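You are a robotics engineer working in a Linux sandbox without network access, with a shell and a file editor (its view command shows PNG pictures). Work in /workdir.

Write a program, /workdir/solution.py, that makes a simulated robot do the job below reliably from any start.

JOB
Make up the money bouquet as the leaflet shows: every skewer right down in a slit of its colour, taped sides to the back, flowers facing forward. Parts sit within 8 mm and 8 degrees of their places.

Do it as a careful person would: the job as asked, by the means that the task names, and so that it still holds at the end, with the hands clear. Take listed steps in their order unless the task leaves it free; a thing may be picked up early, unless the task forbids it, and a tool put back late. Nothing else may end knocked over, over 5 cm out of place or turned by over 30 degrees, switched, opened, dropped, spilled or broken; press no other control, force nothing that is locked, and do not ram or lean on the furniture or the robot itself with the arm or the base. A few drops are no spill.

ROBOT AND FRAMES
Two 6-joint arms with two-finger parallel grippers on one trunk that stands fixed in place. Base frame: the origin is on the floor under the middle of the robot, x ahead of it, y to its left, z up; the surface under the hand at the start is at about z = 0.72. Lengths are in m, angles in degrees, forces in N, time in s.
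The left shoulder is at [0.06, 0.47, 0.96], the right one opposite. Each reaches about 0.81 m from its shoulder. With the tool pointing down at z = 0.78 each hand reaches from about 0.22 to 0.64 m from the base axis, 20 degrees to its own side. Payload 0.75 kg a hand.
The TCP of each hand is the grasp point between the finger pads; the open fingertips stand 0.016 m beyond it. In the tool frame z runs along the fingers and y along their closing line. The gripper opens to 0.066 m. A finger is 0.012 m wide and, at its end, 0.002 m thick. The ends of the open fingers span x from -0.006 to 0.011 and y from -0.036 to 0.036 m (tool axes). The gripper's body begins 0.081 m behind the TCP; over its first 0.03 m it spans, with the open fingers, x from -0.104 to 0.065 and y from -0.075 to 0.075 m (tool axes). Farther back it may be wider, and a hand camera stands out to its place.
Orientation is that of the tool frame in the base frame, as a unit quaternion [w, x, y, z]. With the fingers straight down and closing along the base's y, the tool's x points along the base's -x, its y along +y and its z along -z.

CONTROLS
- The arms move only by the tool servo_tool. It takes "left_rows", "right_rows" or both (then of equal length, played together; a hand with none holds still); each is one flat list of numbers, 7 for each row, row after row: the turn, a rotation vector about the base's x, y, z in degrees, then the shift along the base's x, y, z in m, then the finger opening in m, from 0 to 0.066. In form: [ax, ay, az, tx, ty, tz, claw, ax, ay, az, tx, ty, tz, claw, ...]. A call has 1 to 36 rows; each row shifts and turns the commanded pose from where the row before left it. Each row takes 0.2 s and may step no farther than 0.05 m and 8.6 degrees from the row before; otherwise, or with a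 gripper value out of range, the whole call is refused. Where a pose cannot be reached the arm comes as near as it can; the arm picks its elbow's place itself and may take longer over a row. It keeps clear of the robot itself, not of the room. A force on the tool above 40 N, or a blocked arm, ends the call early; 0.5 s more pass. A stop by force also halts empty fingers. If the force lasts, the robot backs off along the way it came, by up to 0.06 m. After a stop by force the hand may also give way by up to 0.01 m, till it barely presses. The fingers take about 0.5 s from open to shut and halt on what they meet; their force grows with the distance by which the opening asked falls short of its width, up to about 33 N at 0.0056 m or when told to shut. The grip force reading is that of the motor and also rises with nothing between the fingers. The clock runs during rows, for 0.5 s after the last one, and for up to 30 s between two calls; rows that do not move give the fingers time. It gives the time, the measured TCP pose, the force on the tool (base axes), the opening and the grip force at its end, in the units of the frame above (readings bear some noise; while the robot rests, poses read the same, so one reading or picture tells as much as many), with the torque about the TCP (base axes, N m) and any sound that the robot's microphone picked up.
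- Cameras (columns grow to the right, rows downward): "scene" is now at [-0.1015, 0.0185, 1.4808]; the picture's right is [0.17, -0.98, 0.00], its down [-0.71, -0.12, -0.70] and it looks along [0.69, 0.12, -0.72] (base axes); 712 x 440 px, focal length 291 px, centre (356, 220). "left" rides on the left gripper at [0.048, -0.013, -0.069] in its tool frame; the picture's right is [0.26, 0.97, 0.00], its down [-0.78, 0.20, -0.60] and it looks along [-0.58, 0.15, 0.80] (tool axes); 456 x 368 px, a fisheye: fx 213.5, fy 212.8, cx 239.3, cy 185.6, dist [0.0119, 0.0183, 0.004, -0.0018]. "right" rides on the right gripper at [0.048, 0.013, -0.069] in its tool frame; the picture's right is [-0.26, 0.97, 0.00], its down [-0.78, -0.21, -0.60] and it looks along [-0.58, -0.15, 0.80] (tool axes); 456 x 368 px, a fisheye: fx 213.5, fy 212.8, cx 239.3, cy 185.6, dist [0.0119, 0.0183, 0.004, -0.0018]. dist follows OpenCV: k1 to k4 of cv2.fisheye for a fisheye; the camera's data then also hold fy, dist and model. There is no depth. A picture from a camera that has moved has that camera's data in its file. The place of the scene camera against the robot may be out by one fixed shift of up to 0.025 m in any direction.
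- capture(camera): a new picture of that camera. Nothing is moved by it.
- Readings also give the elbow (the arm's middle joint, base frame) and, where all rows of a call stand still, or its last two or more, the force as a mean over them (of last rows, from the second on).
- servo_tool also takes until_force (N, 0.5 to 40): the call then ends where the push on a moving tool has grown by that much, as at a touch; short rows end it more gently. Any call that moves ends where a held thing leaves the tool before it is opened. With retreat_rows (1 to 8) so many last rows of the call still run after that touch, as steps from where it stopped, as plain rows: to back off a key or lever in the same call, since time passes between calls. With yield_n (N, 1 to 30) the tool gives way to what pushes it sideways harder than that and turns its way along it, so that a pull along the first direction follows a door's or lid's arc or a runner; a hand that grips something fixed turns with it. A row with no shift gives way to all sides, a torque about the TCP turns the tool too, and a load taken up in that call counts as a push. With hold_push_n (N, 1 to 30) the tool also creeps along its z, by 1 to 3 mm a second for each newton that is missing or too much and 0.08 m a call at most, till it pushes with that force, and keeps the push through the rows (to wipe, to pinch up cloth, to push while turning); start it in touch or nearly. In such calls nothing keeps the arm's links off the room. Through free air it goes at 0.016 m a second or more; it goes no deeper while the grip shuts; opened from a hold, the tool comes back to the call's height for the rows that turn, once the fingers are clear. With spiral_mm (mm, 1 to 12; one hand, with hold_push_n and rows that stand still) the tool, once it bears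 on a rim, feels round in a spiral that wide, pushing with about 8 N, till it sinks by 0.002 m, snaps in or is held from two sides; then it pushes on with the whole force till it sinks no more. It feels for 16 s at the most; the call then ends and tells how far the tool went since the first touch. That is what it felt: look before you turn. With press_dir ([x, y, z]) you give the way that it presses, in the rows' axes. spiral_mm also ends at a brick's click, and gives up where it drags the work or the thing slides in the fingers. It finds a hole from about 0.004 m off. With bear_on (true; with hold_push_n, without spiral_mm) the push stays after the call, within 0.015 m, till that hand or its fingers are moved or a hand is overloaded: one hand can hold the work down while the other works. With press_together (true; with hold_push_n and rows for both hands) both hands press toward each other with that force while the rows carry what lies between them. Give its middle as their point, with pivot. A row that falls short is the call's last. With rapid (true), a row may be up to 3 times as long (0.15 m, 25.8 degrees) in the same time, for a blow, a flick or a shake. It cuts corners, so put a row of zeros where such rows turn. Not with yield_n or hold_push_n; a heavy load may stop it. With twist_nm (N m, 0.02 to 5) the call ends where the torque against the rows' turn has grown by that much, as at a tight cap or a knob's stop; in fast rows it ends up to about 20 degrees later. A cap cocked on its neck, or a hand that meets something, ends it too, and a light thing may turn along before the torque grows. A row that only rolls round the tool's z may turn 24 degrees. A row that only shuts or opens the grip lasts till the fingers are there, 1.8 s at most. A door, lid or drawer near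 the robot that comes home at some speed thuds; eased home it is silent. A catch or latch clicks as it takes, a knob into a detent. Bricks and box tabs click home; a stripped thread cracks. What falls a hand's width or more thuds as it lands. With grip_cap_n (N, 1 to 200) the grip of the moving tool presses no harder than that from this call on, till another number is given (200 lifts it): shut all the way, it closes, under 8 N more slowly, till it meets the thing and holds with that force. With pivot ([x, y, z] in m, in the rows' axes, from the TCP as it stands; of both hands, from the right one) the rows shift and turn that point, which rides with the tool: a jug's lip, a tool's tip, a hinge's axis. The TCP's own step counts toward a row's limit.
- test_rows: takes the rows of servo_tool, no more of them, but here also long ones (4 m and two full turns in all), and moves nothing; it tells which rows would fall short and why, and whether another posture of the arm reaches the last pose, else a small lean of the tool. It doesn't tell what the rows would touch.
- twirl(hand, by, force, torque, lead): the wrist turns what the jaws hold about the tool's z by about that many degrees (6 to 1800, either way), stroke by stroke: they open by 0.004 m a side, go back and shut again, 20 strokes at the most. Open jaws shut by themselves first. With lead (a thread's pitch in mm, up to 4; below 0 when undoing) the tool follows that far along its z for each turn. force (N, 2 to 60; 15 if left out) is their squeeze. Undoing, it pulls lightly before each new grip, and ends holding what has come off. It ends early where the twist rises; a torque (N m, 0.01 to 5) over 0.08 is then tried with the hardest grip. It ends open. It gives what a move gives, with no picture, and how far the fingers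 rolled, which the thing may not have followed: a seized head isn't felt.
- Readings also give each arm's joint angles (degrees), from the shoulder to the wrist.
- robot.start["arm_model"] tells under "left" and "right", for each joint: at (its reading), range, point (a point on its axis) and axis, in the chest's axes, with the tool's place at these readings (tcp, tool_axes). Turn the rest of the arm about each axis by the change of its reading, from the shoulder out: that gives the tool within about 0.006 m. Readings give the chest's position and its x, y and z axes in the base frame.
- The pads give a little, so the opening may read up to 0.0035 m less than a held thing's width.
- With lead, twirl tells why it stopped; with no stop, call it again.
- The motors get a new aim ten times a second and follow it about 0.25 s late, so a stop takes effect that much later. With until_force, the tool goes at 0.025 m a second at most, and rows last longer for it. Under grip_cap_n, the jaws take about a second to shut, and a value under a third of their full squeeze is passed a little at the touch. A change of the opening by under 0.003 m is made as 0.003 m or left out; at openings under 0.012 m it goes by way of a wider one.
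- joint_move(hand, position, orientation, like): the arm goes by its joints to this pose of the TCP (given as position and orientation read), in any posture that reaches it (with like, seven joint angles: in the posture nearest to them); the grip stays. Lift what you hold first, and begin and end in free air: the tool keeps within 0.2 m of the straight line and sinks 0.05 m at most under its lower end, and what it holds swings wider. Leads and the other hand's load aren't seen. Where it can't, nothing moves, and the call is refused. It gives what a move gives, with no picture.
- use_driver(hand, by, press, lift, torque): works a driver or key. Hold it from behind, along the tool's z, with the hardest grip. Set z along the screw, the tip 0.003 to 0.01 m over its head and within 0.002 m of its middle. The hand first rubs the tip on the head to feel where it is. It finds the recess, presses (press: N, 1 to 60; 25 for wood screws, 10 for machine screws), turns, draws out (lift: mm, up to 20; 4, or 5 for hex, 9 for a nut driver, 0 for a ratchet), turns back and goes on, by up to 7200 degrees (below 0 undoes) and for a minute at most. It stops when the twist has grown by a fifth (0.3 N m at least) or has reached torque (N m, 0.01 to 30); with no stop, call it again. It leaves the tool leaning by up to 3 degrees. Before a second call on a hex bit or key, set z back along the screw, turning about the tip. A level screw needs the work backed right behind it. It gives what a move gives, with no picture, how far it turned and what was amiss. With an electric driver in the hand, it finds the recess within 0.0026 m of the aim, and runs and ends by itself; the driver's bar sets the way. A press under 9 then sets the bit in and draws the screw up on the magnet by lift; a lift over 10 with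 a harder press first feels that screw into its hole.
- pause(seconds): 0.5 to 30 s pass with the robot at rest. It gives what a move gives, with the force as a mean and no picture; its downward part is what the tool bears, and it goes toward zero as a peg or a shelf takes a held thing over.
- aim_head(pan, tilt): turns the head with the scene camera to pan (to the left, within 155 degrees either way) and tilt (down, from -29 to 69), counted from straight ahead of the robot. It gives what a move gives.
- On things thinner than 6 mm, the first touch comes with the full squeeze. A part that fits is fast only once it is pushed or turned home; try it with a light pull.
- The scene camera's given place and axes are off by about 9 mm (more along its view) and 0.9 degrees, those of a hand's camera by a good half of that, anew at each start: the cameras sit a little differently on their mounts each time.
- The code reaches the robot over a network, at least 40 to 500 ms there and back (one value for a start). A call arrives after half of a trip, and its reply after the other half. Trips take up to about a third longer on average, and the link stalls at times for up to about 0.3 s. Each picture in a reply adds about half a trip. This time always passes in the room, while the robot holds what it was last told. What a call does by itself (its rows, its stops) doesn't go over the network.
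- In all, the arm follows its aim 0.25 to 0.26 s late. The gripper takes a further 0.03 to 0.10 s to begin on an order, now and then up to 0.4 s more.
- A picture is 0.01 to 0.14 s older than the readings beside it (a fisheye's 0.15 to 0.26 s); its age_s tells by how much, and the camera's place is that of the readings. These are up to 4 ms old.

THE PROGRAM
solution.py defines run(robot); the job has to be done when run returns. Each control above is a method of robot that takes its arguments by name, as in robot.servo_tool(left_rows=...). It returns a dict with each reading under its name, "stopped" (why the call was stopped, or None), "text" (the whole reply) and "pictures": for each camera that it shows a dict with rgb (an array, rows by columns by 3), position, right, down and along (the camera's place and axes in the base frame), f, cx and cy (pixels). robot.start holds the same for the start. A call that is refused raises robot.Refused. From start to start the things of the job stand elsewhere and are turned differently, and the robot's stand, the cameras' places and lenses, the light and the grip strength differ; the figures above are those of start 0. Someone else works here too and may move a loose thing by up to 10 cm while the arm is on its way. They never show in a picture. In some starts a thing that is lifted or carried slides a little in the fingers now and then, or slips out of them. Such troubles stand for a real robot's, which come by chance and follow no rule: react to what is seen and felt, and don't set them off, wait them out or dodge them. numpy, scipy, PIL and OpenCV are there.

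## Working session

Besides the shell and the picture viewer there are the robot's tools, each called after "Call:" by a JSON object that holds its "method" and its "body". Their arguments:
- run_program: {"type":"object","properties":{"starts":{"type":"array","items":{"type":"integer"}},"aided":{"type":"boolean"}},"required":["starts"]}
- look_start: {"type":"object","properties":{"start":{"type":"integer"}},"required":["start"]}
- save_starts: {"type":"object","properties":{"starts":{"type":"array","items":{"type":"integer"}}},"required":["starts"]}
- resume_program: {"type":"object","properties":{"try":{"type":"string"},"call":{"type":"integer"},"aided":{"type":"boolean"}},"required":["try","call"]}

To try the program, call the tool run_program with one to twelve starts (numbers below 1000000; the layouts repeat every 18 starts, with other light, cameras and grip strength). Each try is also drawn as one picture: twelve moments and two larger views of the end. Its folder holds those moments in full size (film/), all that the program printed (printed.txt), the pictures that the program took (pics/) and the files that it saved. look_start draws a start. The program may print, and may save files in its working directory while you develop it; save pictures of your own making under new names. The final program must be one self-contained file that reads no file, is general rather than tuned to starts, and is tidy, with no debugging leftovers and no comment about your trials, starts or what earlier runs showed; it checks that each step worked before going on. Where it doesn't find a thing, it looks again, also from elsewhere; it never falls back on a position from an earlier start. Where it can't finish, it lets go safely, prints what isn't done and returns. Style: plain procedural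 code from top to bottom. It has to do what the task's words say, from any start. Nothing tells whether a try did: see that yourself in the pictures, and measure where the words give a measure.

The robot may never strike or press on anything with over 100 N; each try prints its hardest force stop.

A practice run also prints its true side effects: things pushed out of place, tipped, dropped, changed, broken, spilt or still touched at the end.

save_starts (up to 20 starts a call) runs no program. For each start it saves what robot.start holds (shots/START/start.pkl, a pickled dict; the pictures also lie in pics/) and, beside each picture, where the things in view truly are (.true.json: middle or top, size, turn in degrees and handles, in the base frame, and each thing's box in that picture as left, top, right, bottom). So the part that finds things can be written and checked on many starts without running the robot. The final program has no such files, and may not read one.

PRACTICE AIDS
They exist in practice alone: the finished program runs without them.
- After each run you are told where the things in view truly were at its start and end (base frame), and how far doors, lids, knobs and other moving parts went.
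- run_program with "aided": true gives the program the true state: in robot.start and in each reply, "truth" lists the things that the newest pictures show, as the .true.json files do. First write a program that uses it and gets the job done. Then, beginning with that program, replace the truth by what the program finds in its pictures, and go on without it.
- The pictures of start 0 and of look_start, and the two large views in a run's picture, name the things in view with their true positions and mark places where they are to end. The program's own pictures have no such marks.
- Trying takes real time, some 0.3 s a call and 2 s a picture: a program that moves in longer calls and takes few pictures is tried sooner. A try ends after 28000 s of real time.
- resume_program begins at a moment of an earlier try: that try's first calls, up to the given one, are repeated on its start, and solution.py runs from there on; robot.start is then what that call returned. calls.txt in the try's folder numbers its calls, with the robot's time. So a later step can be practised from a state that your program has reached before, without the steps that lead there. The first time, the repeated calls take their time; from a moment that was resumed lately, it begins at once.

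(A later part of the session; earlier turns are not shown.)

```bash
cd /workdir; cat src/d_room.py src/e_route.py
```

```text
# ---------------------------------------------------------------- what stands in the way

# A part's frame has its origin at the skewer's point, z up the skewer and x towards the taped side.
# Each kind: its slit's colour, then length, start of the body, the body's width and its thickness.
KINDS = {'note': ('pink', 0.246, 0.094, 0.065, 0.004), 'wafers': ('yellow', 0.189, 0.09, 0.05, 0.015),
         'crackers': ('green', 0.167, 0.09, 0.05, 0.015), 'sweet': ('purple', 0.185, 0.09, 0.036, 0.015),
         'owl': ('black', 0.145, 0.06, 0.031, 0.004), 'greeting': ('blue', 0.132, 0.074, 0.058, 0.004),
         'red daisy': ('red', 0.12, 0.08, 0.04, 0.016), 'orange daisy': ('orange', 0.12, 0.08, 0.04, 0.016)}
PACKETS = ('wafers', 'crackers', 'sweet')
STICK_HALF = np.array([0.0012, 0.003])
SLIT_DEPTH, RACK_DEPTH = 0.033, 0.029
TABLE_DROP, RACK_DROP = 0.078, 0.044
WRAP_RIM = np.array([(160, 0, 204), (152, 41, 194), (143, 83, 179), (138, 138, 174), (129, 168, 168), (105, 182, 137),
                     (81, 196, 107), (66, 208, 92), (50, 192, 79), (22, 167, 56), (0, 161, 50), (-19, 147, 46),
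                     (-34, 125, 37), (-47, 82, 20), (-57, 50, 16), (-59, 0, 12)]) / 1000


def wrap_points():
    """The wrap's paper, which runs from the plate's edge out to its rim."""
    rim = np.array([np.interp(np.linspace(0, 15, 91), range(16), column) for column in WRAP_RIM.T]).T
    way = unit(rim * (1, 0.75, 0))
    edge = way / (((way[:, :1] / 0.042) ** 4 + (way[:, 1:2] / 0.057) ** 4) ** 0.25) + (0.004, 0, 0)
    half = np.concatenate([np.linspace(a, b, int(norm(b - a) / 0.005) + 2) for a, b in zip(edge, rim)])
    return np.vstack([half, half * (1, -1, 1)])


WRAP = cKDTree(wrap_points())


def box(T, low, high):
    return T @ frame(p=np.add(low, high) / 2), np.subtract(high, low) / 2


def part_boxes(kind, T):
    _, length, body, width, thickness = KINDS[kind]
    return [box(T, (*-STICK_HALF, 0), (*STICK_HALF, body)),
            box(T, (STICK_HALF[0] - thickness, -width / 2, body), (STICK_HALF[0], width / 2, length))]


def part_balls(kind, T):
    """Balls (x, y, z, radius) that fill a part."""
    _, length, body, width, thickness = KINDS[kind]
    r = thickness / 2 + 0.002
    balls = [(0, 0, z, 0.003) for z in np.arange(0.003, body, 0.014)]
    balls += [(STICK_HALF[0] - thickness / 2, y, z, r) for y in np.linspace(r - width / 2, width / 2 - r, int(width / 0.02) + 2)
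              for z in np.linspace(body + r, length - r, int((length - body) / 0.02) + 2)]
    return np.c_[apply(T, np.array(balls)[:, :3]), np.array(balls)[:, 3]]


def hand_balls(hand, claw):
    """Balls that fill the gripper, in the tool's frame."""
    balls = []
    for z, low, high, r in ((15, -3, 10, 2.2), (8, -5.5, 11.5, 3.4), (0, -8, 13, 4.8), (-10, -12.5, 16, 7),
                            (-21, -17, 19, 9), (-33, -23, 23, 12), (-49, -29, 32, 16), (-68, -24, 24, 16)):
        balls += [(x, side * (claw * 500 + r), z, r) for side in (-1, 1)
                  for x in np.linspace(low + r, high - r, 3 if z > -30 else 2)]
    balls += [(x, y, -88, 15) for x in (-9, 9) for y in np.linspace(-63, 63, 6)]
    balls += [(54, -13 * SIDE[hand], -80, 16), (34, -13 * SIDE[hand], -86, 11), (-55, 0, -122, 15), (0, 0, -122, 37),
              (0, 0, -158, 37)] + [(x, y, -117, 20) for x in (-84, -103) for y in (-6, 6)]
    return np.array(balls) / 1000


def arm_balls(hand, q, claw, load=None):
    """Centres and radii of the balls that fill an arm, and what it holds, at each of some postures."""
    R, tcp, wrist, elbow, crook = links(hand, np.atleast_2d(q))
    balls = hand_balls(hand, claw) if load is None else np.vstack([hand_balls(hand, claw), load])
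    arm = [wrist + (elbow - wrist) * t for t in np.linspace(0, 1, 7)]
    arm += [crook + (shoulder(hand) - crook) * t for t in (0, 0.2, 0.4)]
    centres = np.concatenate([np.stack(arm, 1), balls[:, :3] @ R.transpose(0, 2, 1) + tcp[:, None]], 1)
    return centres, np.r_[0.045, np.full(5, 0.042), np.full(4, 0.05), balls[:, 3]]


def add_part(kind, pose, sunk):
    W['parts'].append({'kind': kind, 'pose': pose, 'sunk': sunk, 'hand': None, 'slit': None, 'tried': []})


def forget(part):
    W['last_seen'][part['kind']] = apply(pose_of(part), (0, 0, 0.09))
    W['parts'] = [other for other in W['parts'] if other is not part]


def lose(part):
    """Note that a part has left the fingers: it stays in the slit that it stood in, or else it has fallen."""
    hand = part['hand']
    part.update(pose=pose_of(part), hand=None)
    if not part['sunk']:
        forget(part)
    let_go(hand, part['grasp']['claw'], 0.03 * bool(part['sunk']))
    raise Trouble('it has slipped out of the fingers')


def held(hand):
    return next((part for part in W['parts'] if part['hand'] == hand), None)


def pose_of(part):
    return tool(part['hand']) @ part['hold'] if part['hand'] else part['pose']


def load_of(hand):
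    part = held(hand)
    return part and part_balls(part['kind'], part['hold'])


def furniture():
    """Boxes for the robot's deck and posts, the table, the foot in its cradle, and all that is behind and beside."""
    plate, base = W['plate'], np.eye(4)
    boxes = [box(base, (-1, -1, 0), (0.17, 1, 0.83)), box(base, (-0.3, -0.15, 0), (0.03, 0.15, 1.7)),
             box(plate, (-1, -2, -1), (1, 2, -TABLE_DROP)), box(plate, (-0.04, -0.06, -0.1), (0.048, 0.06, 0)),
             box(plate, (-0.07, -0.094, -0.1), (0.07, 0.094, -0.02)), box(plate, (0.245, -0.26, -0.1), (1, 2, 0.42))]
    boxes += [box(frame(p=shoulder(hand)), (-0.06, -0.06, -0.2), (0.06, 0.06, 0)) for hand in HANDS]
    return boxes + W['racks']


def surroundings(hand=None, without=None, extra=()):
    """The obstacles: the furniture, the parts but for one and, for a hand, the other arm with what it holds.

    Unless a part is left out, the other arm also keeps the place where it is about to go.
    """
    boxes = furniture() + list(extra)
    for part in W['parts']:
        if part is not without and (not part['hand'] or hand and part['hand'] != hand):
            boxes += part_boxes(part['kind'], pose_of(part))
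    if not hand:
        return obstacles(boxes, None, True)
    other = OTHER[hand]
    postures = [joints(other)] + W['bound_for'][other] * (without is None)
    centres, radii = arm_balls(other, postures, W['reply'][other + '_opening'])
    return obstacles(boxes, (centres.reshape(-1, 3), np.tile(radii, len(postures))), True)


def obstacles(boxes, arm=None, wrap=False):
    frames = np.array([inverse(T)[:3] for T, _ in boxes]).transpose(1, 0, 2).reshape(-1, 4)
    return np.float32(frames.T), np.float32([half for _, half in boxes]).T.ravel(), arm, wrap


def distance(points, scene):
    """How far points are from the nearest obstacle (at least as far as 0.1 m is told as 0.1 m)."""
    frames, halves, arm, wrap = scene
    flat = np.float32(points).reshape(-1, 3)
    outside = np.maximum(abs(flat @ frames[:3] + frames[3]) - halves, 0) ** 2
    d = np.minimum(np.sqrt(outside.reshape(len(flat), 3, -1).sum(1).min(1)), 0.1)
    if wrap:
        d = np.minimum(d, WRAP.query(apply(inverse(W['plate']), flat), distance_upper_bound=0.075)[0])
    if arm is not None:
        d = np.minimum(d, (cdist(flat, arm[0]) - arm[1]).min(1))
    return d.reshape(np.shape(points)[:-1])


def clearance(hand, q, scene, claw, load=None):
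    centres, radii = arm_balls(hand, q, claw, load)
    return (distance(centres, scene) - radii).min(1)


def hand_clearance(hand, poses, scene, claw):
    balls = hand_balls(hand, claw)
    return (distance(np.array([apply(T, balls[:, :3]) for T in poses]), scene) - balls[:, 3]).min()


# ---------------------------------------------------------------- finding a way

JOINT_REACH = np.array([0.55, 0.55, 0.45, 0.18, 0.25, 0.12])


def find_path(hand, goal, margin, slope):
    """Postures that lead to the goal, gaining a margin from all obstacles at this slope; None if no way is found."""
    start, scene, claw, load = joints(hand), surroundings(hand), W['reply'][hand + '_opening'], load_of(hand)
    at_ends = clearance(hand, [start, goal], scene, claw, load)

    def free(q):
        room = np.minimum(*[c + slope * np.maximum(norm((q - end) * JOINT_REACH) - 0.01, 0) - 0.002
                            for c, end in zip(at_ends, (start, goal))])
        return clearance(hand, q, scene, claw, load) > np.minimum(room, margin)

    def passable(a, b):
        q = np.linspace(a, b, int(norm((b - a) * JOINT_REACH) / 0.012) + 3)
        return free(q[2::5]).all() and free(q).all()

    nodes = [start, goal]
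    for q in (start, goal):
        T = forward(hand, q)
        for step in (0.06 * UP, 0.15 * UP, -0.06 * T[:3, 2], (-0.06, 0, 0.03), (-0.1, 0, 0.12), 0.1 * (UP - T[:3, 2])):
            nodes.append(posture(hand, shifted(T, step), np.sign(q[4])))
    nodes, known = [q for q in nodes if q is not None], {}
    for spread in (0.12, 0.25, 0.4, 0.6):
        extra = start + (goal - start) * RANDOM.random((120, 1)) + RANDOM.normal(size=(120, 6)) * spread * (1, 1, 1, 1.5, 1.5, 1.5)
        extra = extra[in_range(hand, extra) & (links(hand, extra)[1][:, 0] > 0.15)]
        nodes += list(extra[free(extra)][:45]) if len(extra) else []
        Q = np.array(nodes)
        cost = norm((Q[:, None] - Q) * JOINT_REACH) + 0.03
        for (i, j), good in known.items():
            cost[i, j] = cost[j, i] = cost[i, j] * good
        for _ in range(120):
            before = dijkstra(cost, indices=1, return_predecessors=True)[1]
            if before[0] < 0:
                break
            way = [0]
            while way[-1] != 1:
                way.append(before[way[-1]])
            for i, j in zip(way, way[1:]):
                if (i, j) not in known:
                    known[i, j] = passable(Q[i], Q[j])
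                if not known[i, j]:
                    cost[i, j] = cost[j, i] = 0
                    break
            else:
                return list(Q[way])
    return None


def run_path(hand, path):
    """Follow a path by rows, but go by the joints where the wrist is nearly straight."""
    stops = []
    for a, b in zip(path, path[1:]):
        bend_a, bend_b = a[4] - W['offset'][hand][4], b[4] - W['offset'][hand][4]
        if bend_a * bend_b < 0 or abs(bend_a) < 0.7 * LEAST_BEND:
            enter, leave = (np.array([-1, 1]) * np.sign(bend_b) * LEAST_BEND - bend_a) / (bend_b - bend_a)
            if not follow(hand, stops + [a + (b - a) * max(enter, 0)], learn=0):
                return False
            for share in np.linspace(max(enter, 0), leave, int(abs(b - a).max() * (leave - max(enter, 0)) / 0.8) + 2)[1:]:
                if not by_joints(hand, a + (b - a) * share):
                    return False
            stops = []
        stops += [b, b]
    return follow(hand, stops[:-1])


def step_aside(hand):
    """Go to some nearby posture with more room, from which another way may be found."""
    start, scene, claw, load = joints(hand), surroundings(hand), W['reply'][hand + '_opening'], load_of(hand)
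    options = start + RANDOM.normal(size=(300, 6)) * (0.2, 0.2, 0.2, 0.6, 0.4, 0.6)
    options = options[in_range(hand, options) & (options[:, 4] * start[4] > 0) & (links(hand, options)[1][:, 0] > 0.22)]
    for q in options[np.argsort(-np.minimum(clearance(hand, options, scene, claw, load), 0.06))][:4] if len(options) else ():
        path = find_path(hand, q, 0.02, 0.15)
        if path:
            run_path(hand, path)
            return


def travel(hand, goal):
    """Take the arm to a posture round the obstacles."""
    margins = ((0.032, 0.35), (0.025, 0.2), (0.018, 0.2), (0.015, 0.15), (0.012, 0.1))[0 if held(hand) else 1:]
    for attempt in range(3):
        for margin, slope in margins[attempt:]:
            path = find_path(hand, goal, margin, slope)
            if path:
                if run_path(hand, path) and abs(joints(hand) - goal).max() < 0.1:
                    return
                break
        step_aside(hand)
    raise Trouble('no free way for the %s arm' % hand)


# ---------------------------------------------------------------- choosing grasps

def stick_grasps(kind):
    """Ways to pinch a skewer's edges. Each has the tool's pose in the part's frame and the opening to come with."""
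    found, own_body = [], obstacles(part_boxes(kind, np.eye(4))[1:])
    for count, height in enumerate(np.arange(KINDS[kind][2] - 0.012, 0.015, -0.0025)):
        for heading, pitch, roll in product((0, 180), range(-60, 61, 5), (0, 180)):
            front = heading == roll == 0 and 15 <= pitch <= 50 and height > 0.04 and (count < 10 or count % 2)
            G = frame(aimed(heading, pitch, roll), (0, 0, height)) @ frame(p=(0, 0, -0.008))
            if (front or pitch % 20 == count % 4 == 0) and hand_clearance('left', [G], own_body, 0.006) > 0.002:
                found.append({'G': G, 'claw': 0.022, 'style': 'front' if front else 'edge', 'height': height})
    return found


def face_grasps(kind):
    """Ways to pinch a body's faces."""
    _, length, body, width, thickness = KINDS[kind]
    found, rim = [], 0.033 if kind in PACKETS else 0.02
    for height in np.linspace(length - rim, body + rim, int((length - body - 2 * rim + 0.04) / 0.045) + 1):
        for angle, roll in product(range(-30, 211, 15), (0, 180)):
            R = aimed(90, angle, roll)
            if abs(R[2, 2]) < 0.75 or height > length - 0.04:
                spot = STICK_HALF[0] - thickness / 2, -R[1, 2] * max(width / 2 - rim, 0), height
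                found.append({'G': frame(R, spot) @ frame(p=(0, 0, -0.005)), 'claw': thickness + 0.022, 'style': 'face',
                              'height': height})
    return found


def rim_grasps():
    """Ways to take a daisy across its head, from its face or from its back."""
    found = []
    for heading, askew, pitch, roll in product((0, 180), range(-45, 46, 15), range(-48, 49, 16), (0, 180)):
        G = frame(spin(0, askew) @ aimed(heading, pitch, roll), (-0.003 if heading else -0.012, 0, 0.1))
        found.append({'G': G @ frame(p=(-0.0035, 0, -0.0095)), 'claw': 0.058, 'style': 'rim', 'height': 0.1})
    return found


def grasps(kind):
    return stick_grasps(kind) + face_grasps(kind) + (rim_grasps() if 'daisy' in kind else [])


def tip_grasps(kind):
    """Ways to pinch, with the very fingertips, a skewer that lies flat on something."""
    found = []
    for height, heading, pitch, roll in product(np.arange(0.015, KINDS[kind][2] - 0.02, 0.012), (0, 180), range(-40, 41, 10), (0, 180)):
        R = aimed(heading, pitch, roll)
        corner = max([(x, 0, 0.016) for x in (-0.003, 0.01)], key=lambda end: (R @ end)[0] * np.sign(R[0, 2]))
        G = frame(R, np.array([STICK_HALF[0] * np.sign(R[0, 2]), 0, height]) - R @ corner)
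        found.append({'G': G, 'claw': 0.022, 'style': 'tips', 'height': height})
    return found


def backed(T, by):
    return T @ frame(p=(0, 0, -by))


def raised(T, by):
    return T @ frame(p=(0, 0, by))


def strain(hand, q):
    """How awkward a posture is: near the end of a joint's range, stretched, or with a nearly straight wrist."""
    motor = q - W['offset'][hand]
    slack = np.r_[motor - JOINT_LOW, JOINT_HIGH - motor, abs(motor[4]) - LEAST_BEND]
    return np.maximum(0.2 - slack, 0).sum() * 3 + max(0.8 - q[2], 0)


def manage(hand, poses, scene, claw, least):
    """The arm's best way through some tool poses: a cost and the first posture, or None."""
    ways = []
    for bend in (1, -1):
        path = []
        for T in poses:
            path.append(posture(hand, T, bend))
            if path[-1] is None:
                break
        if path[-1] is not None and abs(np.diff(path, axis=0)).max(initial=0) < 1:
            room = clearance(hand, path, scene, claw).min()
            if room > least:
                ways.append((max(strain(hand, q) for q in path) + 0.002 / (room - least + 0.002), path[0]))
    return min(ways, key=first, default=None)


def first(entry):
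    return entry[0]


def slit_frame(slit):
    _, x, y, back, left = SLITS[slit]
    return W['plate'] @ frame(spin(1, back) @ spin(0, -left), (x / 1000, y / 1000, 0))


def before_slit(slit):
    """Where a part waits before it goes to its slit."""
    return shifted(raised(slit_frame(slit), 0.03), W['plate'][:3, 0] * -0.02)


def loose(kind, grasp):
    """The opening at which the fingers just let go."""
    return {'face': KINDS[kind][4] + 0.009, 'rim': 0.048}.get(grasp['style'], 0.014)


# A skewer that is held near its point finds its slit far more surely than one held by the body.
STYLE_COST = {'front': 0, 'edge': 0.6, 'tips': 3, 'face': 3, 'rim': 3.5}


def way_in(part, slit, hand, grasp, scene):
    """Cost, waiting posture and the depth to which this grasp can put the part into the slit; or None."""
    S, G, claw = slit_frame(slit), grasp['G'], loose(part['kind'], grasp)
    room = 0.001 if grasp.get('real') else 0.004
    for depth in (0.035, 0.031, 0.027, 0.023, 0.02, 0.017)[:6 if grasp.get('real') else 5]:
        low = raised(S, -depth) @ G
        if hand_clearance(hand, [low, backed(low, 0.012), backed(low, 0.025)], scene, claw) > room:
            way = manage(hand, [before_slit(slit) @ G, S @ G, low, backed(low, 0.05)], scene, claw - 0.008, room - 0.003)
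            return way and (way[0] + 35 * (0.035 - depth) + 5 * grasp['height'] + STYLE_COST[grasp['style']], way[1], depth)
    return None


def ways_in(part, slit):
    """Cost, hand and grasp of the ways to put a part into a slit, best first."""
    if W.get('ways_in', [None])[0] != slit:
        scene = surroundings(without=part)
        ways = [(way_in(part, slit, hand, grasp, scene), hand, grasp) for hand, grasp in product(HANDS, W['grasps'][part['kind']])]
        W['ways_in'] = slit, sorted([(way[0], hand, grasp) for way, hand, grasp in ways if way], key=first)
    return W['ways_in'][1]


def first_move(part):
    """The move once a part is taken: down its own slit, out of the rack along the skewer, else straight up."""
    if part['slit'] is not None:
        return part['pose'][:3, 2] * (part['sunk'] - SLIT_DEPTH - 0.002)
    return part['pose'][:3, 2] * (part['sunk'] + 0.018) if part['sunk'] else UP * 0.045


def way_to(part, hand, grasp, scene):
    """Cost and first posture of coming up to a standing or lying part by a grasp; or None."""
    T = shifted(part['pose'] @ grasp['G'], UP * 0.007 * (grasp['style'] == 'tips'))
    if hand_clearance(hand, [T, backed(T, 0.025)], scene, grasp['claw']) < 0.001:
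        return None
    return manage(hand, [backed(T, 0.055), backed(T, 0.025), T, shifted(T, first_move(part))], scene, grasp['claw'], 0.001)


def ways_to(part):
    scene, ways = surroundings(without=part), []
    for hand, grasp in product(HANDS, W['grasps'][part['kind']] + ([] if part['sunk'] else tip_grasps(part['kind']))):
        way = way_to(part, hand, grasp, scene)
        if way:
            failed = sum(gap_between(grasp, tried) < 0.02 for tried in part['tried'])
            ways.append((way[0] + 0.5 * failed + (grasp['style'] == 'tips') * (2 - abs(grasp['G'][0, 2])), hand, grasp))
    return sorted(ways, key=first)


def gap_between(a, b):
    return norm(gap(a['G'], b['G']) * np.repeat([0.04, 1], 3))


def hands_apart(giver, gives, takes):
    """The least gap between the hands while one grasp gives way to another."""
    gaps = []
    for out, come in ((0, 0), (0, 0.03), (0, 0.06), (0.03, 0), (0.06, 0)):
        a, b = hand_balls(giver, gives['claw']), hand_balls(OTHER[giver], takes['claw'])
        d = cdist(apply(backed(gives['G'], out), a[:, :3]), apply(backed(takes['G'], come), b[:, :3]))
        gaps.append((d - a[:, 3:] - b[:, 3]).min())
    return min(gaps)


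def meeting(part, giver, gives, takes, tries=250):
    """A place over the table to pass a part on: a cost, the part's pose, the giver's and the taker's posture."""
    taker, scene, best = OTHER[giver], surroundings(without=part), None
    balls, middle = part_balls(part['kind'], np.eye(4)), frame(p=(0, 0, -KINDS[part['kind']][1] / 2))
    for attempt in range(tries):
        if best and attempt % 2:
            H = best[1] @ nudge(RANDOM.normal(size=6) * np.repeat([0.15, 0.015], 3))
        else:
            hand, G = (giver, gives['G']) if attempt % 4 else (taker, takes['G'])
            R = aimed(-SIDE[hand] * RANDOM.uniform(0, 90), RANDOM.uniform(-10, 80), RANDOM.uniform(-180, 180)) @ G[:3, :3].T
            H = frame(R, RANDOM.uniform((0.27, -0.15, 0.87), (0.5, 0.15, 1.08))) @ middle
        give, take = H @ gives['G'], H @ takes['G']
        a = manage(giver, [give, backed(give, 0.06)], scene, gives['claw'], 0.02)
        b = a and manage(taker, [backed(take, 0.06), take], scene, takes['claw'], 0.02)
        if not b or (distance(apply(H, balls[:, :3]), scene) - balls[:, 3]).min() < 0.025:
            continue
        centre = apply(inverse(W['plate']) @ H, -middle[:3, 3])
        cost = a[0] + b[0] + 3 * max(centre[2] - 0.1, 0) + 5 * max(-0.13 - centre[0], 0) + 0.2 * (1 - H[2, 2])
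        if best is None or cost < best[0]:
            arms = [arm_balls(hand, q, 0.04) for hand, q in ((giver, a[1]), (taker, posture(taker, take, np.sign(b[1][4]))))]
            gaps = cdist(arms[0][0][0], arms[1][0][0]) - arms[0][1][:, None] - arms[1][1]
            if min(gaps[:10].min(), gaps[:, :10].min()) > 0.03:
                best = cost, H, a[1], b[1]
    return best


PASS_COST = 0.8


def onward(part, slit, hand, grasp, ins, twice):
    """The cheapest way from a grasp into the slit: its cost, and the grasps by which the part is passed on."""
    way = way_in(part, slit, hand, grasp, surroundings(without=part))
    options = [(way[0], [])] if way else []
    for cost, takes in [(cost, takes) for cost, h, takes in ins if h != hand][:20]:
        apart = hands_apart(hand, grasp, takes)
        if apart > 0.007:
            options.append((cost + PASS_COST + 0.002 / apart, [takes]))
    own = [(cost, takes) for cost, h, takes in ins if h == hand][:4]
    if twice and own and min(options, key=first, default=[9])[0] > own[0][0] + 2 * PASS_COST:
        for between in W['grasps'][part['kind']][::3]:
            there = hands_apart(hand, grasp, between)
            for cost, takes in own if there > 0.01 else ():
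                back = hands_apart(OTHER[hand], between, takes)
                if back > 0.01:
                    options.append((cost + 2 * PASS_COST + 0.004 / there + 0.004 / back, [between, takes]))
    return sorted(options, key=first)


def workable(part, hand, chain):
    """Whether there is a place for each passing on in a chain of grasps."""
    for gives, takes in zip(chain, chain[1:]):
        if not meeting(part, hand, gives, takes, 100):
            return False
        hand = OTHER[hand]
    return True


def best_pick(part, slit, ins):
    """The cost, hand and grasp with which to pick a part up for a slit; or None."""
    outs, options = ways_to(part), []
    for twice, count in ((False, 60), (True, 3)):
        for hand in HANDS:
            for cost, _, grasp in [way for way in outs if way[1] == hand][:count]:
                options += [(cost + more, hand, [grasp] + chain) for more, chain in onward(part, slit, hand, grasp, ins, twice)[:3]]
    return next(((cost, hand, chain) for cost, hand, chain in sorted(options, key=first)[:15] if workable(part, hand, chain)), None)
```

```bash
cd /workdir; cat src/i_handle.py src/j_job.py
```

```text
# ---------------------------------------------------------------- handling

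GENTLE_GRIP, LIGHT_GRIP = 15, 6


def touch_down(hand):
    """Lower the fingertips till they rest lightly on what is under them."""
    height = tool(hand)[2, 3]
    for count in range(1, 8):
        creep(hand, UP * -0.002)
        if tool(hand)[2, 3] > height - 0.002 * count + 0.005:
            return


def close_on(part, hand, grasp, lightly=False):
    """Come up to a part along the fingers and take hold of it; gives the part's pose in the tool's frame."""
    T, style = pose_of(part) @ grasp['G'], grasp['style']
    heading, short = (-UP, 0.005) if style == 'tips' else (T[:3, 2], 0)
    if (not glide(hand, shifted(T, -0.028 * heading))
            or norm(home_in(hand, shifted(T, -short * heading), heading, (0.022, 0.014, 0.006))) > 0.004):
        raise Trouble('the hand met something')
    if short:
        touch_down(hand)
    before, soft = pose_of(part), by_body(grasp) and KINDS[part['kind']][4] > 0.01
    grip(hand, 0.0, grip_cap_n=LIGHT_GRIP if lightly else GENTLE_GRIP if soft else 200)
    if grip(hand, 0.0) < {'face': 0.003 if soft else -1, 'rim': 0.025}.get(style, 0.0015):
        raise Trouble('the fingers closed on nothing')
    # The pads square the part up and centre it between them.
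    hold = inverse(tool(hand)) @ before
    squared = nudge([*np.cross(hold[:3, :3] @ grasp['G'][:3, 1], (0, 1, 0)), 0, 0, 0])[:3, :3] @ hold[:3, :3]
    spot = apply(grasp['G'], (0, 0, 0.007))
    return frame(squared, apply(hold, spot) * (1, 0, 1) - squared @ spot)


def by_body(grasp):
    return grasp['style'] in ('face', 'rim')


def let_go(hand, opening, by):
    """Open the fingers and draw them back."""
    grip(hand, opening, grip_cap_n=200)
    for share in (1, 0.5):
        path = straight(hand, joints(hand), backed(tool(hand), by * share))
        if path:
            follow(hand, path, 0.012, learn=0.3)
            return


def take(part, hand, grasp, lightly=False):
    """Take hold of a part that stands or lies."""
    part['tried'].append(grasp)
    grip(hand, grasp['claw'], grip_cap_n=200)
    way = way_to(part, hand, grasp, surroundings(without=part))
    if not way:
        raise Trouble('the grasp is out of reach')
    travel(hand, way[1])
    if not part['sunk'] and in_view(part, hand) and not glance(part, hand):
        raise Trouble('it is no longer where it was')
    try:
        part.update(hold=close_on(part, hand, grasp, lightly), hand=hand, last_hand=hand, grasp=grasp)
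    except Trouble:
        let_go(hand, grasp['claw'], 0.04)
        raise


# Tilts and twists, in degrees, that free a jammed skewer.
SHAKES = [(0, 0, 0), (0, 1.5, 3), (0, -1.5, -3), (2, 0, 0), (-2, 0, 0), (0, 3, -3), (0, -3, 3)]


def slide(part, mouth, goal):
    """Move a held part along a slit till its point is at height goal over the mouth, or it jams; gives the height."""
    hand, shakes = part['hand'], list(SHAKES)
    height = apply(inverse(mouth), pose_of(part)[:3, 3])[2]
    sign = np.sign(goal - height)
    while shakes and (goal - height) * sign > 0.0015:
        aim = mouth @ nudge([*np.radians(shakes[0]), 0, 0, 0]) @ frame(p=(0, 0, height + np.clip(goal - height, -0.009, 0.013)))
        glide(hand, aim @ inverse(part['hold']), 0.005, learn=0)
        before, height = height, apply(inverse(mouth), pose_of(part)[:3, 3])[2]
        if (height - before) * sign < 0.002:
            shakes = shakes[1:] if abs(goal - height) > 0.0065 else []
    return height


def pick_up(part, hand, grasp):
    take(part, hand, grasp)
    mouth, depth = raised(pose_of(part), part['sunk']), part['sunk']
    if not depth:
        glide(hand, shifted(tool(hand), first_move(part)), 0.006, learn=0)
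    elif slide(part, mouth, 0.018) < 0.005:
        slide(part, mouth, -depth)
        glide(hand, tool(hand), learn=0)
        part['hand'] = None
        let_go(hand, grasp['claw'], 0.04)
        raise Trouble('the skewer sticks in the rack')
    part['sunk'] = 0


def as_held(part):
    return dict(part['grasp'], G=inverse(part['hold']), real=True)


def measure_held(part, by_plate=False):
    """Measure how a part sits in the hand; a part that is gone is forgotten."""
    hand = part['hand']
    if examine(part, OTHER[hand], 0.005, 0.06, by_plate):
        return
    still_gripped = by_body(part['grasp']) or W['reply'][hand + '_opening'] > 0.0015
    if still_gripped and (find_in_hand(part) or find_in_hand(part)):
        raise Trouble('it has moved in the fingers')
    forget(part)
    raise Trouble('it is no longer in the hand')


def pass_on(part, takes):
    """Pass a part to the other hand, which is to take it by this grasp."""
    giver, taker = part['hand'], OTHER[part['hand']]
    place = meeting(part, giver, as_held(part), takes)
    if not place:
        raise Trouble('no place to pass it on')
    park(taker)
    travel(giver, place[2])
    grip(taker, takes['claw'], grip_cap_n=200)
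    measure_held(part)
    T = pose_of(part) @ takes['G']
    way = manage(taker, [backed(T, 0.06), T], surroundings(without=part), takes['claw'], 0.01)
    if not way or hands_apart(giver, as_held(part), takes) < 0.002:
        raise Trouble('the grasp is out of reach')
    travel(taker, way[1])
    try:
        hold, opening = close_on(part, taker, takes), part['grasp']['claw']
    except Trouble:
        let_go(taker, takes['claw'], 0.06)
        raise
    part.update(hand=taker, last_hand=taker, hold=hold, grasp=takes)
    let_go(giver, opening, 0.06)
    park(giver)


def tip_in(slit, part):
    """The skewer's point in the slit's frame."""
    return (inverse(slit_frame(slit)) @ pose_of(part))[:3, 3]


def over(part, slit, spot):
    """The tool's pose that holds a skewer parallel to a slit, with its point at this spot of the slit's frame."""
    return slit_frame(slit) @ frame(p=spot) @ inverse(part['hold'])


def line_up(part, slit, aim):
    """Bring the point close over a slit's mouth and measure it there against the marks; False if it is not seen."""
    hand = part['hand']
    glide(hand, over(part, slit, (*aim, 0.02)))
    home_in(hand, over(part, slit, (*aim, 0.009)), -slit_frame(slit)[:3, 2], (0.005,), part['hold'][:3, 3], 0.0015)
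    return examine(part, OTHER[hand], 0.002, 0.025, by_plate=True, fine=0.0007)


def peck(part, slit, aim):
    """Lower the point into the mouth under a light push, each time that it is well centred; False if it stays outside."""
    hand, S, lag = part['hand'], slit_frame(slit), 0
    tip = tip_in(slit, part)
    for count in range(16):
        miss = aim - tip[:2]
        if lag or tip[2] < 0.005 and (abs(miss) < np.array([0.0007, 0.0009]) * (1 + 0.1 * count)).all():
            step = np.r_[0.5 * miss * (tip[2] > 0), -0.003]
        else:
            step = np.r_[0.7 * miss, np.clip(0.0035 - tip[2], -0.003, 0.002 * (tip[2] < 0.002))]
        if not lag:
            note_trim(hand)
        creep(hand, S[:3, :3] @ step, part['hold'][:3, 3], rotvec(S[:3, :3] @ pose_of(part)[:3, :3].T) * 0.7 * (count == 0))
        before, tip = tip, tip_in(slit, part)
        if lag or step[2] == -0.003 and tip[2] < 0.002:
            lag = max(lag + tip[2] - before[2] + 0.003, 1e-6)
        if tip[2] < -0.006 or lag > 0.0055:
            break
    return tip[2] < -0.0045


def gone_in(part, slit):
    """Push a skewer on that seems to have found its slit; whether it is really in."""
    hold = part['hold']
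    depth = -slide(part, slit_frame(slit), -0.017)
    if depth < 0.012:
        return False
    part.update(sunk=depth, slit=slit)
    if by_body(part['grasp']):
        # A body may have turned in the fingers instead.
        glide(part['hand'], tool(part['hand']), learn=0)
        seen = examine(part, OTHER[part['hand']], 0.003, 0.04, by_plate=True, fine=0.0015) and runs_into(slit, pose_of(part))
        part['hold'] = hold
        return seen
    return True


def push(part, depth):
    """Push a held part down its slit, as far as depth or till it stops; then ease off and let go."""
    hand, S = part['hand'], slit_frame(part['slit'])
    if by_body(part['grasp']):
        grip(hand, 0.0, grip_cap_n=LIGHT_GRIP)
    depth = min(-slide(part, S, -depth - 0.003 * (depth > SLIT_DEPTH)), SLIT_DEPTH)
    glide(hand, tool(hand), learn=0)
    part.update(pose=raised(S, -depth), hand=None, sunk=depth)
    let_go(hand, loose(part['kind'], part['grasp']), 0.05)


ASIDE = np.array([(0, 0), (0, 0), (0, 0), (1.5, 0), (-1.5, 0), (0, 2), (0, -2), (0, 0)]) / 1000


def put_in(part, slit):
    """Put a held part into a slit, with the other hand's camera looking on."""
    hand, S = part['hand'], slit_frame(slit)
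    way = way_in(part, slit, hand, as_held(part), surroundings(without=part))
    park(OTHER[hand])
    travel(hand, way[1])
    grip(OTHER[hand], 0.04, grip_cap_n=200)
    W['bound_for'][hand] = [solve(hand, over(part, slit, (0, 0, -way[2])), np.sign(way[1][4]))]
    measure_held(part, by_plate=True)
    for aside in ASIDE:
        way = way_in(part, slit, hand, as_held(part), surroundings(without=part))
        if not way:
            raise Trouble('the slit is out of reach')
        # A leaning slit's mouth is wider on the side that it leans to.
        aim = np.sin(np.radians(SLITS[slit][3:])) * (0.0025, 0.005) + aside
        seen = line_up(part, slit, aim)
        if seen and peck(part, slit, aim) and gone_in(part, slit):
            push(part, way[2])
            return
        doubtful = part['sunk'] or not seen
        if slide(part, S, 0.025 if doubtful else 0.016) < 0.005:
            part.update(sunk=-tip_in(slit, part)[2], slit=slit)
            push(part, way[2])
            return
        part.update(sunk=0, slit=None)
        if doubtful:
            measure_held(part, by_plate=True)
    raise Trouble('the skewer does not find its slit')


def press_home(part):
    """Take a part that is not right down lightly, and push it on."""
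    ways = [way for way in ways_to(part) if way[2]['style'] != 'rim']
    if not ways:
        raise Trouble('it cannot be reached to press it home')
    _, hand, grasp = min(ways, key=lambda way: way[0] + 7 * way[2]['height'])
    park(OTHER[hand])
    take(part, hand, grasp, lightly=True)
    push(part, SLIT_DEPTH + 0.002)


# ---------------------------------------------------------------- the job

# The leaflet's steps; the slits of one step may be filled in any order.
STEPS = [(0,), (1, 2), (3, 4), (5,), (6, 7), (8, 9), (10, 11)]


def kind_for(slit):
    return next(kind for kind in KINDS if KINDS[kind][0] == SLITS[slit][0])


def part_for(slit):
    """The part that is in a slit, else the one that is held for it, else the foremost free one of its colour."""
    parts = [part for part in W['parts'] if part['kind'] == kind_for(slit) and part['slit'] in (slit, None)]
    return min(parts, key=lambda part: (part['slit'] is None, not part['hand'], len(part['tried']) // 3, part['pose'][0, 3]),
               default=None)


def fetch(part, slit):
    """Measure a free part and pick it up in the way that suits its slit."""
    hand = hand_for(part['pose'][:3, 3])
    park(OTHER[hand])
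    grip(hand, 0.04, grip_cap_n=200)
    if not examine(part, hand, *((0.006, 0.03) if part['sunk'] else (0.005, 0.08))):
        forget(part)
        raise Trouble('it is not where it was')
    pick = best_pick(part, slit, ways_in(part, slit))
    if not pick:
        part['tried'] += W['grasps'][part['kind']][:3]
        raise Trouble('there is no way to pick it up')
    park(OTHER[pick[1]])
    pick_up(part, pick[1], pick[2][0])


def carry_on(part, slit):
    """Put a held part into its slit, or pass it on if another grasp is better for that."""
    hand, grasp = part['hand'], as_held(part)
    options = onward(part, slit, hand, grasp, ways_in(part, slit), True)
    chain = next((chain for _, chain in options[:12] if workable(part, hand, [grasp] + chain)), None)
    if chain is None:
        raise Trouble('there is no way into the slit')
    if chain:
        pass_on(part, chain[0])
    else:
        put_in(part, slit)


def is_home(part):
    """Whether a part is seen to be right down in its slit."""
    hand = part['last_hand']
    park(OTHER[hand])
    grip(hand, 0.04, grip_cap_n=200)
    eyes = []
    for _ in range(5):
        depth = seen_depth(part, hand, eyes)
        if depth is not None:
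            part['sunk'] = depth
            return depth > SLIT_DEPTH - 0.003
    forget(part)
    raise Trouble('it is not seen in its slit')


def fill(slit):
    """Get a part of the slit's colour right down into it; False if that does not work out."""
    troubles = 0
    for _ in range(30):
        part, W['bound_for'] = part_for(slit), {hand: [] for hand in HANDS}
        try:
            if part is None:
                search(kind_for(slit), [])
            elif part['hand']:
                carry_on(part, slit)
            elif part['slit'] is None:
                fetch(part, slit)
            elif is_home(part):
                return True
            else:
                press_home(part)
        except Trouble as trouble:
            print('%s slit: %s' % (SLITS[slit][0], trouble))
            troubles += 1
            if troubles > 7:
                break
    return False


def prepare():
    """Raise the hands, find the plate, calibrate the arms on it and find the parts."""
    for hand in HANDS:
        by_joints(hand, joints(hand))
        follow(hand, [joints(hand) - (0, 0.22, 0, 0, 0, 0)], learn=0)
        grip(hand, 0.04)
    W['plate'] = find_plate()
    survey(learn_the_arms())


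def run(robot):
    wake(robot)
    W['grasps'] = {kind: grasps(kind) for kind in KINDS}
    prepare()
    for step in STEPS:
        for slit in step:
            if not fill(slit):
                return
    for hand in HANDS:
        park(hand)
```

```bash
cd /workdir; cat src/h_find.py; cat dev/w2.py
```

```text
# ---------------------------------------------------------------- finding the parts

# Each kind's telling colour (see chroma), its spread, and the stretch of the part that shows it.
TINTS = {'note': (0.22, -0.08, 0.15, 0.15, 0.13, 0.2), 'wafers': (0.12, 1.7, 0.17, 0.8, 0.1, 0.18),
         'crackers': (-0.04, 0.27, 0.2, 0.09, 0.126, 0.163), 'sweet': (0.25, -0.37, 0.14, 0.14, 0.12, 0.145),
         'owl': (-0.08, -0.36, 0.13, 0.14, 0.095, 0.115), 'greeting': (-0.47, -0.33, 0.2, 0.14, 0.085, 0.125),
         'red daisy': (1.05, -0.08, 0.35, 0.22, 0.08, 0.12), 'orange daisy': (0.43, 0.9, 0.16, 0.33, 0.08, 0.12)}
WOOD = (0.34, 0.33, 0.16, 0.14)


def like_tint(pic, colours, tint):
    a, b = chroma(pic, colours)
    return np.float32(np.exp(-((a - tint[0]) / tint[2]) ** 2 - ((b - tint[1]) / tint[3]) ** 2))


def in_frame(pic, points):
    """Which points lie in the picture, and not behind the camera's own fingers."""
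    pixels, (rows, columns) = project(pic, points), pic['image'].shape[:2]
    ahead = unit(points - pic['camera'][:3, 3]) @ pic['camera'][:3, 2] > 0.5
    inside = (pixels > 0).all(-1) & (pixels < (columns - 1, rows - 1)).all(-1)
    return ahead & inside & (sample(pic['open'], pixels) > 0.5)


def table_grid(cell, height, half_width=0.36):
    return apply(W['plate'], level_grid(0.28, half_width, cell) + (0, 0, height))


def wood_map(pictures, grid):
    """How surely a wooden rack stands at the points of a grid at the racks' height."""
    wood, seen = 0, 0.1
    for pic in pictures:
        way, like = grid - pic['camera'][:3, 3], like_tint(pic, pic['image'], WOOD)
        low = grid + UP * (RACK_DROP - TABLE_DROP + 0.003)
        weight = in_frame(pic, grid) * in_frame(pic, low) * np.maximum(-unit(way)[..., 2], 0) * (0.3 / norm(way)) ** 2
        wood = wood + weight * (np.minimum(sample(like, project(pic, grid)), sample(like, project(pic, low))) > 0.15)
        seen = seen + weight
    return wood / seen


def stick_votes(pic, grid):
    """How clearly a picture shows an upright skewer at each point of a grid, and from which way it sees it."""
    like = np.float32(like_stick(pic, pic['image'], 'note'))
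    stripes = np.maximum(cv2.GaussianBlur(like, (0, 0), 1.2) - cv2.GaussianBlur(like, (0, 0), 5), 0)
    votes = np.mean([np.minimum(sample(stripes, project(pic, grid + UP * z)) / 0.12, 1) for z in (0.008, 0.017, 0.026)], 0)
    way = grid - pic['camera'][:3, 3]
    return votes ** 2 * norm(way[..., :2]) / norm(way) * (way @ pic['camera'][:3, 2] > 0), unit(way[..., :2])


def crossing(votes, ways):
    """How strongly votes come from more than one direction."""
    xx, yy, xy = [(votes * ways[..., i] * ways[..., j]).sum(0) for i, j in ((0, 0), (1, 1), (0, 1))]
    return (xx + yy) / 2 - np.hypot((xx - yy) / 2, xy)


def body_match(kind, T, pictures, either_side=False):
    """How well the pictures show a kind's colour where a part at pose T would have it."""
    y, z = np.meshgrid(np.linspace(-0.42, 0.42, 9) * KINDS[kind][3], np.linspace(*TINTS[kind][4:], 9))
    points, shares = apply(T, np.stack([0 * y + STICK_HALF[0] - KINDS[kind][4] / 2, y, z], -1)), [(0, 0.25)]
    for pic in pictures:
        way, seen = points[4, 4] - pic['camera'][:3, 3], in_frame(pic, points)
        facing = abs(unit(way) @ T[:3, 0]) if either_side or kind == 'note' else unit(way) @ T[:3, 0]
        if facing > 0.15 and seen.mean() > 0.3:
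            like = like_tint(pic, sample(pic['image'], project(pic, points[seen])), TINTS[kind])
            shares.append((like.mean(), facing * seen.mean() * 0.3 / norm(way)))
    return np.average([share for share, _ in shares], weights=[weight for _, weight in shares])


def standing_parts(pictures, kinds, taken=()):
    """Kinds and poses of the parts that are seen to stand in the racks, away from places that are taken."""
    grid = table_grid(0.002, -RACK_DROP)
    wood = ndimage.grey_closing(wood_map(pictures, grid[::2, ::2]), 7).repeat(2, 0).repeat(2, 1)[:grid.shape[0], :grid.shape[1]]
    votes, ways = map(np.array, zip(*[stick_votes(pic, grid[wood > 0.15]) for pic in pictures]))
    strength = np.zeros(wood.shape)
    strength[wood > 0.15] = crossing(votes, ways)
    peaks = ((strength == ndimage.maximum_filter(strength, 11)) & (strength > 0.05))[wood > 0.15]
    spots, votes, ways = grid[wood > 0.15][peaks], votes[:, peaks], ways[:, peaks]
    poses = [frame(W['plate'][:3, :3], spot - UP * RACK_DEPTH) for spot in spots]
    match = {kind: np.sqrt([body_match(kind, T, pictures) for T in poses]) for kind in KINDS if 'daisy' not in kind}
    match = {kind: match[kind] - 0.4 * np.max([match[other] for other in match if other != kind], 0) for kind in match}
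    kinds, taken, found = list(kinds), list(taken), []
    while kinds and poses:
        for spot in taken:
            votes = votes * (norm((spots - spot)[:, :2]) > 0.04)
        score = np.array([match[kind] for kind in kinds]) * np.clip(crossing(votes, ways) / 0.8, 0, 1) ** 0.3
        row, best = np.unravel_index(score.argmax(), score.shape)
        if score[row, best] < 0.09:
            break
        found.append((kinds.pop(row), poses[best]))
        taken.append(spots[best])
        aside = ((spots - spots[best])[:, :2] @ ((0, 1), (-1, 0)) @ ways[:, best].T).T
        votes = votes * np.where(abs(aside) < 0.007, 0.4, 1)
    return found


def rack_boxes(pictures, spots):
    """Boxes for the wooden racks in which skewers stand at these places: each grows as long as it meets wood."""
    cell = 0.004
    grid = table_grid(cell, -RACK_DROP)
    wood, flat, boxes = wood_map(pictures, grid), apply(inverse(W['plate']), grid)[..., :2], []
    spots = apply(inverse(W['plate']), np.reshape(spots, (-1, 3)))[:, :2]
    for own in [spots[spots[:, 1] * side > 0] for side in (-1, 1)]:
        if len(own):
            ends = np.array([own.min(0) - 0.012, own.max(0) + 0.012])
            for _, end, axis in product(range(60), (0, 1), (0, 1)):
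                strip, step = ends.copy(), (2 * end - 1) * cell
                strip[:, axis] = sorted((ends[end, axis], ends[end, axis] + step))
                inside = ((flat > strip[0]) & (flat <= strip[1])).all(-1)
                if inside.any() and wood[inside].mean() > 0.25:
                    ends[end, axis] += step
            boxes.append(box(W['plate'], (*ends[0] - 0.002, -0.1), (*ends[1] + 0.002, -RACK_DROP)))
    return boxes


def colour_spots(pictures, kind):
    """Places low over the table where views from several sides show a kind's colour, best first."""
    grid = np.concatenate([table_grid(0.008, z, 0.44).reshape(-1, 3) for z in np.arange(0.008 - TABLE_DROP, 0.03, 0.012)])
    crossing = np.zeros((len(grid), 3, 3))
    for pic in pictures:
        like, way = like_tint(pic, pic['image'], TINTS[kind]), grid - pic['camera'][:3, 3]
        pixels = project(pic, grid)
        size = np.clip(np.log2(0.008 * pic['f'] / norm(way)), 1, 4)
        votes = sum(sample(cv2.GaussianBlur(like, (0, 0), 2 ** k), pixels) * np.maximum(1 - abs(size - k), 0) for k in (1, 2, 3, 4))
        hit = (votes > 0.08) & (way @ pic['camera'][:3, 2] > 0)
        crossing[hit] += votes[hit, None, None] * (np.eye(3) - unit(way[hit])[:, :, None] * unit(way[hit])[:, None])
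    score, spots = np.linalg.eigvalsh(crossing)[:, 0], []
    known = [box(W['plate'], (-0.03, -0.05, -0.01), (0.04, 0.05, 0))] + [part_boxes(part['kind'], pose_of(part))[1] for part in W['parts']]
    score[distance(grid, obstacles(known)) < 0.012] = 0
    while len(spots) < 6 and score.max() > 0.015:
        spots.append((grid[score.argmax()], score.max()))
        score[norm(grid - spots[-1][0]) < 0.05] = 0
    return spots


def stick_match(pictures, kind, poses):
    """How well the best few pictures show a bare skewer where each of some poses would have it."""
    line = poses[:, None, :3, 3] + poses[:, None, :3, 2] * np.linspace(0.004, KINDS[kind][2] - 0.01, 12)[:, None]
    scores = []
    for pic in pictures:
        if ('stripes', kind) not in pic:
            like = np.float32(like_stick(pic, pic['image'], kind))
            pic['stripes', kind] = cv2.dilate(cv2.GaussianBlur(like, (0, 0), 1.5) - cv2.GaussianBlur(like, (0, 0), 9), np.ones((5, 5)))
        scores.append((np.clip(sample(pic['stripes', kind], project(pic, line)), 0, 0.3) * in_frame(pic, line)).mean(1))
    return np.sort(scores, 0)[-3:].mean(0)


def lying_pose(pictures, kind, centre):
    """How well a skewer is seen to run out from a body at centre, and the part's pose, taped side up, that fits best."""
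    reach, poses = np.mean(TINTS[kind][4:]), []
    for heading, pitch, height in product(range(0, 360, 3), range(-24, 25, 8), (-0.006, 0.006)):
        T = frame(spin(2, heading) @ spin(1, pitch - 90), centre + UP * height) @ frame(p=(0, 0, -reach))
        if T[2, 3] > W['plate'][2, 3] - TABLE_DROP - 0.008:
            poses.append(T)
    poses = np.array(poses)
    score = stick_match(pictures, kind, poses) * (1 - 0.3 * abs(poses[:, 2, 2]))
    return score.max(), poses[score.argmax()]


def loose_parts(pictures, kind):
    """Where a part of this kind may lie: how surely it is seen and its pose, best first."""
    options = []
    for spot, strength in colour_spots(pictures, kind) if len(pictures) > 1 else []:
        quality, T = lying_pose(pictures, kind, spot)
        options.append((min(strength / 0.15, 1) ** 0.5 * quality, T))
    return sorted(options, key=first, reverse=True)


def taped_side_seen(pictures, kind, T):
    """How clearly the skewer is seen to run on over the body of a lying part."""
    y, z = np.meshgrid(np.linspace(-0.006, 0.006, 9), KINDS[kind][2] + np.linspace(0.007, 0.018, 6))
    points = apply(T, np.stack([0 * y, y, z], -1))
    return np.median([like_stick(pic, sample(pic['image'], project(pic, points)), kind).mean(0).max()
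                      for pic in pictures if in_frame(pic, points).all()] or [0])


def hand_for(spot):
    return 'left' if apply(inverse(W['plate']), spot)[1] > 0 else 'right'


def views_of(spot, hand, count, near=0.16, far=0.3, spread=0.04, without=None):
    """Pictures of the surroundings of a spot from different sides."""
    pictures, targets = [], spot + spread * np.array([(0, 0, 0), (1, 0, 0), (-1, 0, 0), (0, 1, 0), (0, -1, 0)])
    for _ in range(count):
        earlier = [unit(pic['camera'][:3, 3] - spot) for pic in pictures]
        pic = look(hand, targets, around(spot, near, far),
                   lambda q, eye: (0.6 * effort(hand, q) + 4 * norm(eye - spot)
                                   + 4 * max([unit(eye - spot) @ way - 0.6 for way in earlier] + [0])),
                   surroundings(hand, without=without))
        pictures += [pic] if pic else []
    return pictures


def settle_pose(pictures, kind, T):
    """A lying part's pose, refined on its skewer and with the right side up; None if the pictures do not bear it out."""
    span = bare_span({'kind': kind, 'sunk': 0})
    for reach, swing in ((0.014, 0.3), (0.005, 0.08)):
        sightings = [(pic['camera'][:3, 3], find_stick(pic, T, kind, span, reach, swing)) for pic in pictures]
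        sightings = [(eye, ways) for eye, ways in sightings if ways]
        if len(sightings) < 2:
            return None
        T = fit_stick(kind, T, sightings, reach / 2, swing / 2)[0]
    if body_match(kind, T, pictures, True) < 0.12 * ('daisy' in kind):
        return None
    return T if taped_side_seen(pictures, kind, T) > 0.25 else T @ frame(spin(2, 180))


def look_closer(kind, T):
    """Look at a lying part from near by; it is noted if it is really there."""
    spot = apply(T, (0, 0, 0.07)) + UP * 0.01
    park(OTHER[hand_for(spot)])
    pictures = views_of(spot, hand_for(spot), 3, 0.15, 0.28, 0.035)
    for guess in [T] + [guess for quality, guess in loose_parts(pictures, kind)[:1] if quality > 0.08]:
        T = settle_pose(pictures, kind, guess)
        if T is not None:
            add_part(kind, T, 0)
            return True
    return False


def missing_kinds():
    kinds = ['note'] * 4 + list(KINDS)
    for part in W['parts']:
        kinds.remove(part['kind'])
    return kinds


def note_standing(pictures):
    kinds = [kind for kind in missing_kinds() if 'daisy' not in kind]
    for kind, T in standing_parts(pictures, kinds, [part['pose'][:3, 3] for part in W['parts']]):
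        add_part(kind, T, RACK_DEPTH)


NOOKS = [(-0.15, 0.1), (0.17, 0.17), (0.02, 0.15), (0.17, 0.29), (-0.1, 0.28), (0.03, 0.28)]


def search(kind, pictures):
    """Find a part of this kind: in the pictures given, else by looking into one nook of the table after another."""
    nooks = [apply(W['plate'], (x, side * y, 0.02 - TABLE_DROP)) for side in (-1, 1) for x, y in NOOKS]
    if kind in W['last_seen']:
        last = np.r_[W['last_seen'][kind][:2], W['plate'][2, 3] - 0.02]
        nooks = [last, last] + sorted(nooks, key=lambda spot: norm(spot - last))
    count, pictures, tried = missing_kinds().count(kind), list(pictures), []
    for spot in [None] + nooks:
        if spot is not None:
            park(OTHER[hand_for(spot)])
            pictures += views_of(spot, hand_for(spot), 2, 0.2, 0.35, 0.05)
        if pictures and 'daisy' not in kind:
            note_standing(pictures)
        if missing_kinds().count(kind) < count:
            return
        for quality, T in loose_parts(pictures, kind)[:2]:
            if quality > 0.1 and sum(norm(apply(T, (0, 0, 0.1)) - place) < 0.03 for place in tried) < 2:
                tried.append(apply(T, (0, 0, 0.1)))
                if look_closer(kind, T):
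                    return
    raise Trouble('the %s is nowhere to be seen' % kind)


def survey(pictures):
    """Find the racks and all the parts."""
    pictures += survey_pictures()
    note_standing(pictures)
    beside = [box(W['plate'], (-0.25, 0.37, -0.1), (0.3, 1, 0.06))]
    W['racks'] = rack_boxes(pictures, [part['pose'][:3, 3] for part in W['parts']]) + beside
    for kind in missing_kinds():
        if kind in missing_kinds():
            search(kind, pictures)


def find_in_hand(part):
    """Look for a held part that may have swung or slid in the fingers; False if it is not there."""
    hand, pinch = part['hand'], frame(p=(0, 0, 0.007))
    pictures = [picture(hand)] + views_of(apply(tool(hand), pinch[:3, 3]), OTHER[hand], 3, 0.22, 0.34, 0.05, part)
    holds = [pinch @ frame(spin(1, angle)) @ inverse(pinch) @ raised(part['hold'], slide)
             for angle in range(-180, 180, 2) for slide in (0, -0.015, 0.015)]
    poses = tool(hand) @ np.array(holds)
    score = stick_match(pictures, part['kind'], poses)
    best = max(np.argsort(-score)[:40], key=lambda i: score[i] * body_match(part['kind'], poses[i], pictures, True) ** 0.25)
    part['hold'] = holds[best]
    return score[best] > 0.04 and examine(part, OTHER[hand], 0.007, 0.05)
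"""w2.py RUN..: daisy plans from the poses measured in a run, with all else in the bouquet"""
exec(open('/workdir/dev/lib.py').read())
def daisy_world(run):
    REC,w=pickle.load(open(glob.glob(f'/workdir/runs/{run}*')[0]+'/rec.pkl','rb')); fresh(0)
    W.update([r for r in REC if r[0]=='check'][0][2]); W.pop('ways_in',None); W['reply']={h+'_opening':0.04 for h in HANDS}
    W['parts']=[p for p in W['parts'] if 'daisy' in p['kind']]
    for slit in range(10): add_part(kind_for(slit),raised(slit_frame(slit),-SLIT_DEPTH),SLIT_DEPTH); W['parts'][-1]['slit']=slit
if __name__=='__main__':
  W['grasps']={k:grasps(k) for k in KINDS if 'daisy' in k}
  for run in sys.argv[1:]:
    daisy_world(run)
    for slit in (10,11):
        p=part_for(slit); T=inverse(W['plate'])@p['pose']; O=ways_to(p); r=best_pick(p,slit,ways_in(p,slit))
        print(run,slit,'tip',T[:3,3]*1000,'head',apply(T,(0,0,0.1))*1000,'down' if T[2,0]>0 else 'UP',len(O),*['%s %.1f %s'%(h[0],c,gname(g)) for c,h,g in O[:3]],'=>',r and (r[1],' > '.join(map(gname,r[2]))))
        p.update(pose=raised(slit_frame(slit),-SLIT_DEPTH),slit=slit)
```

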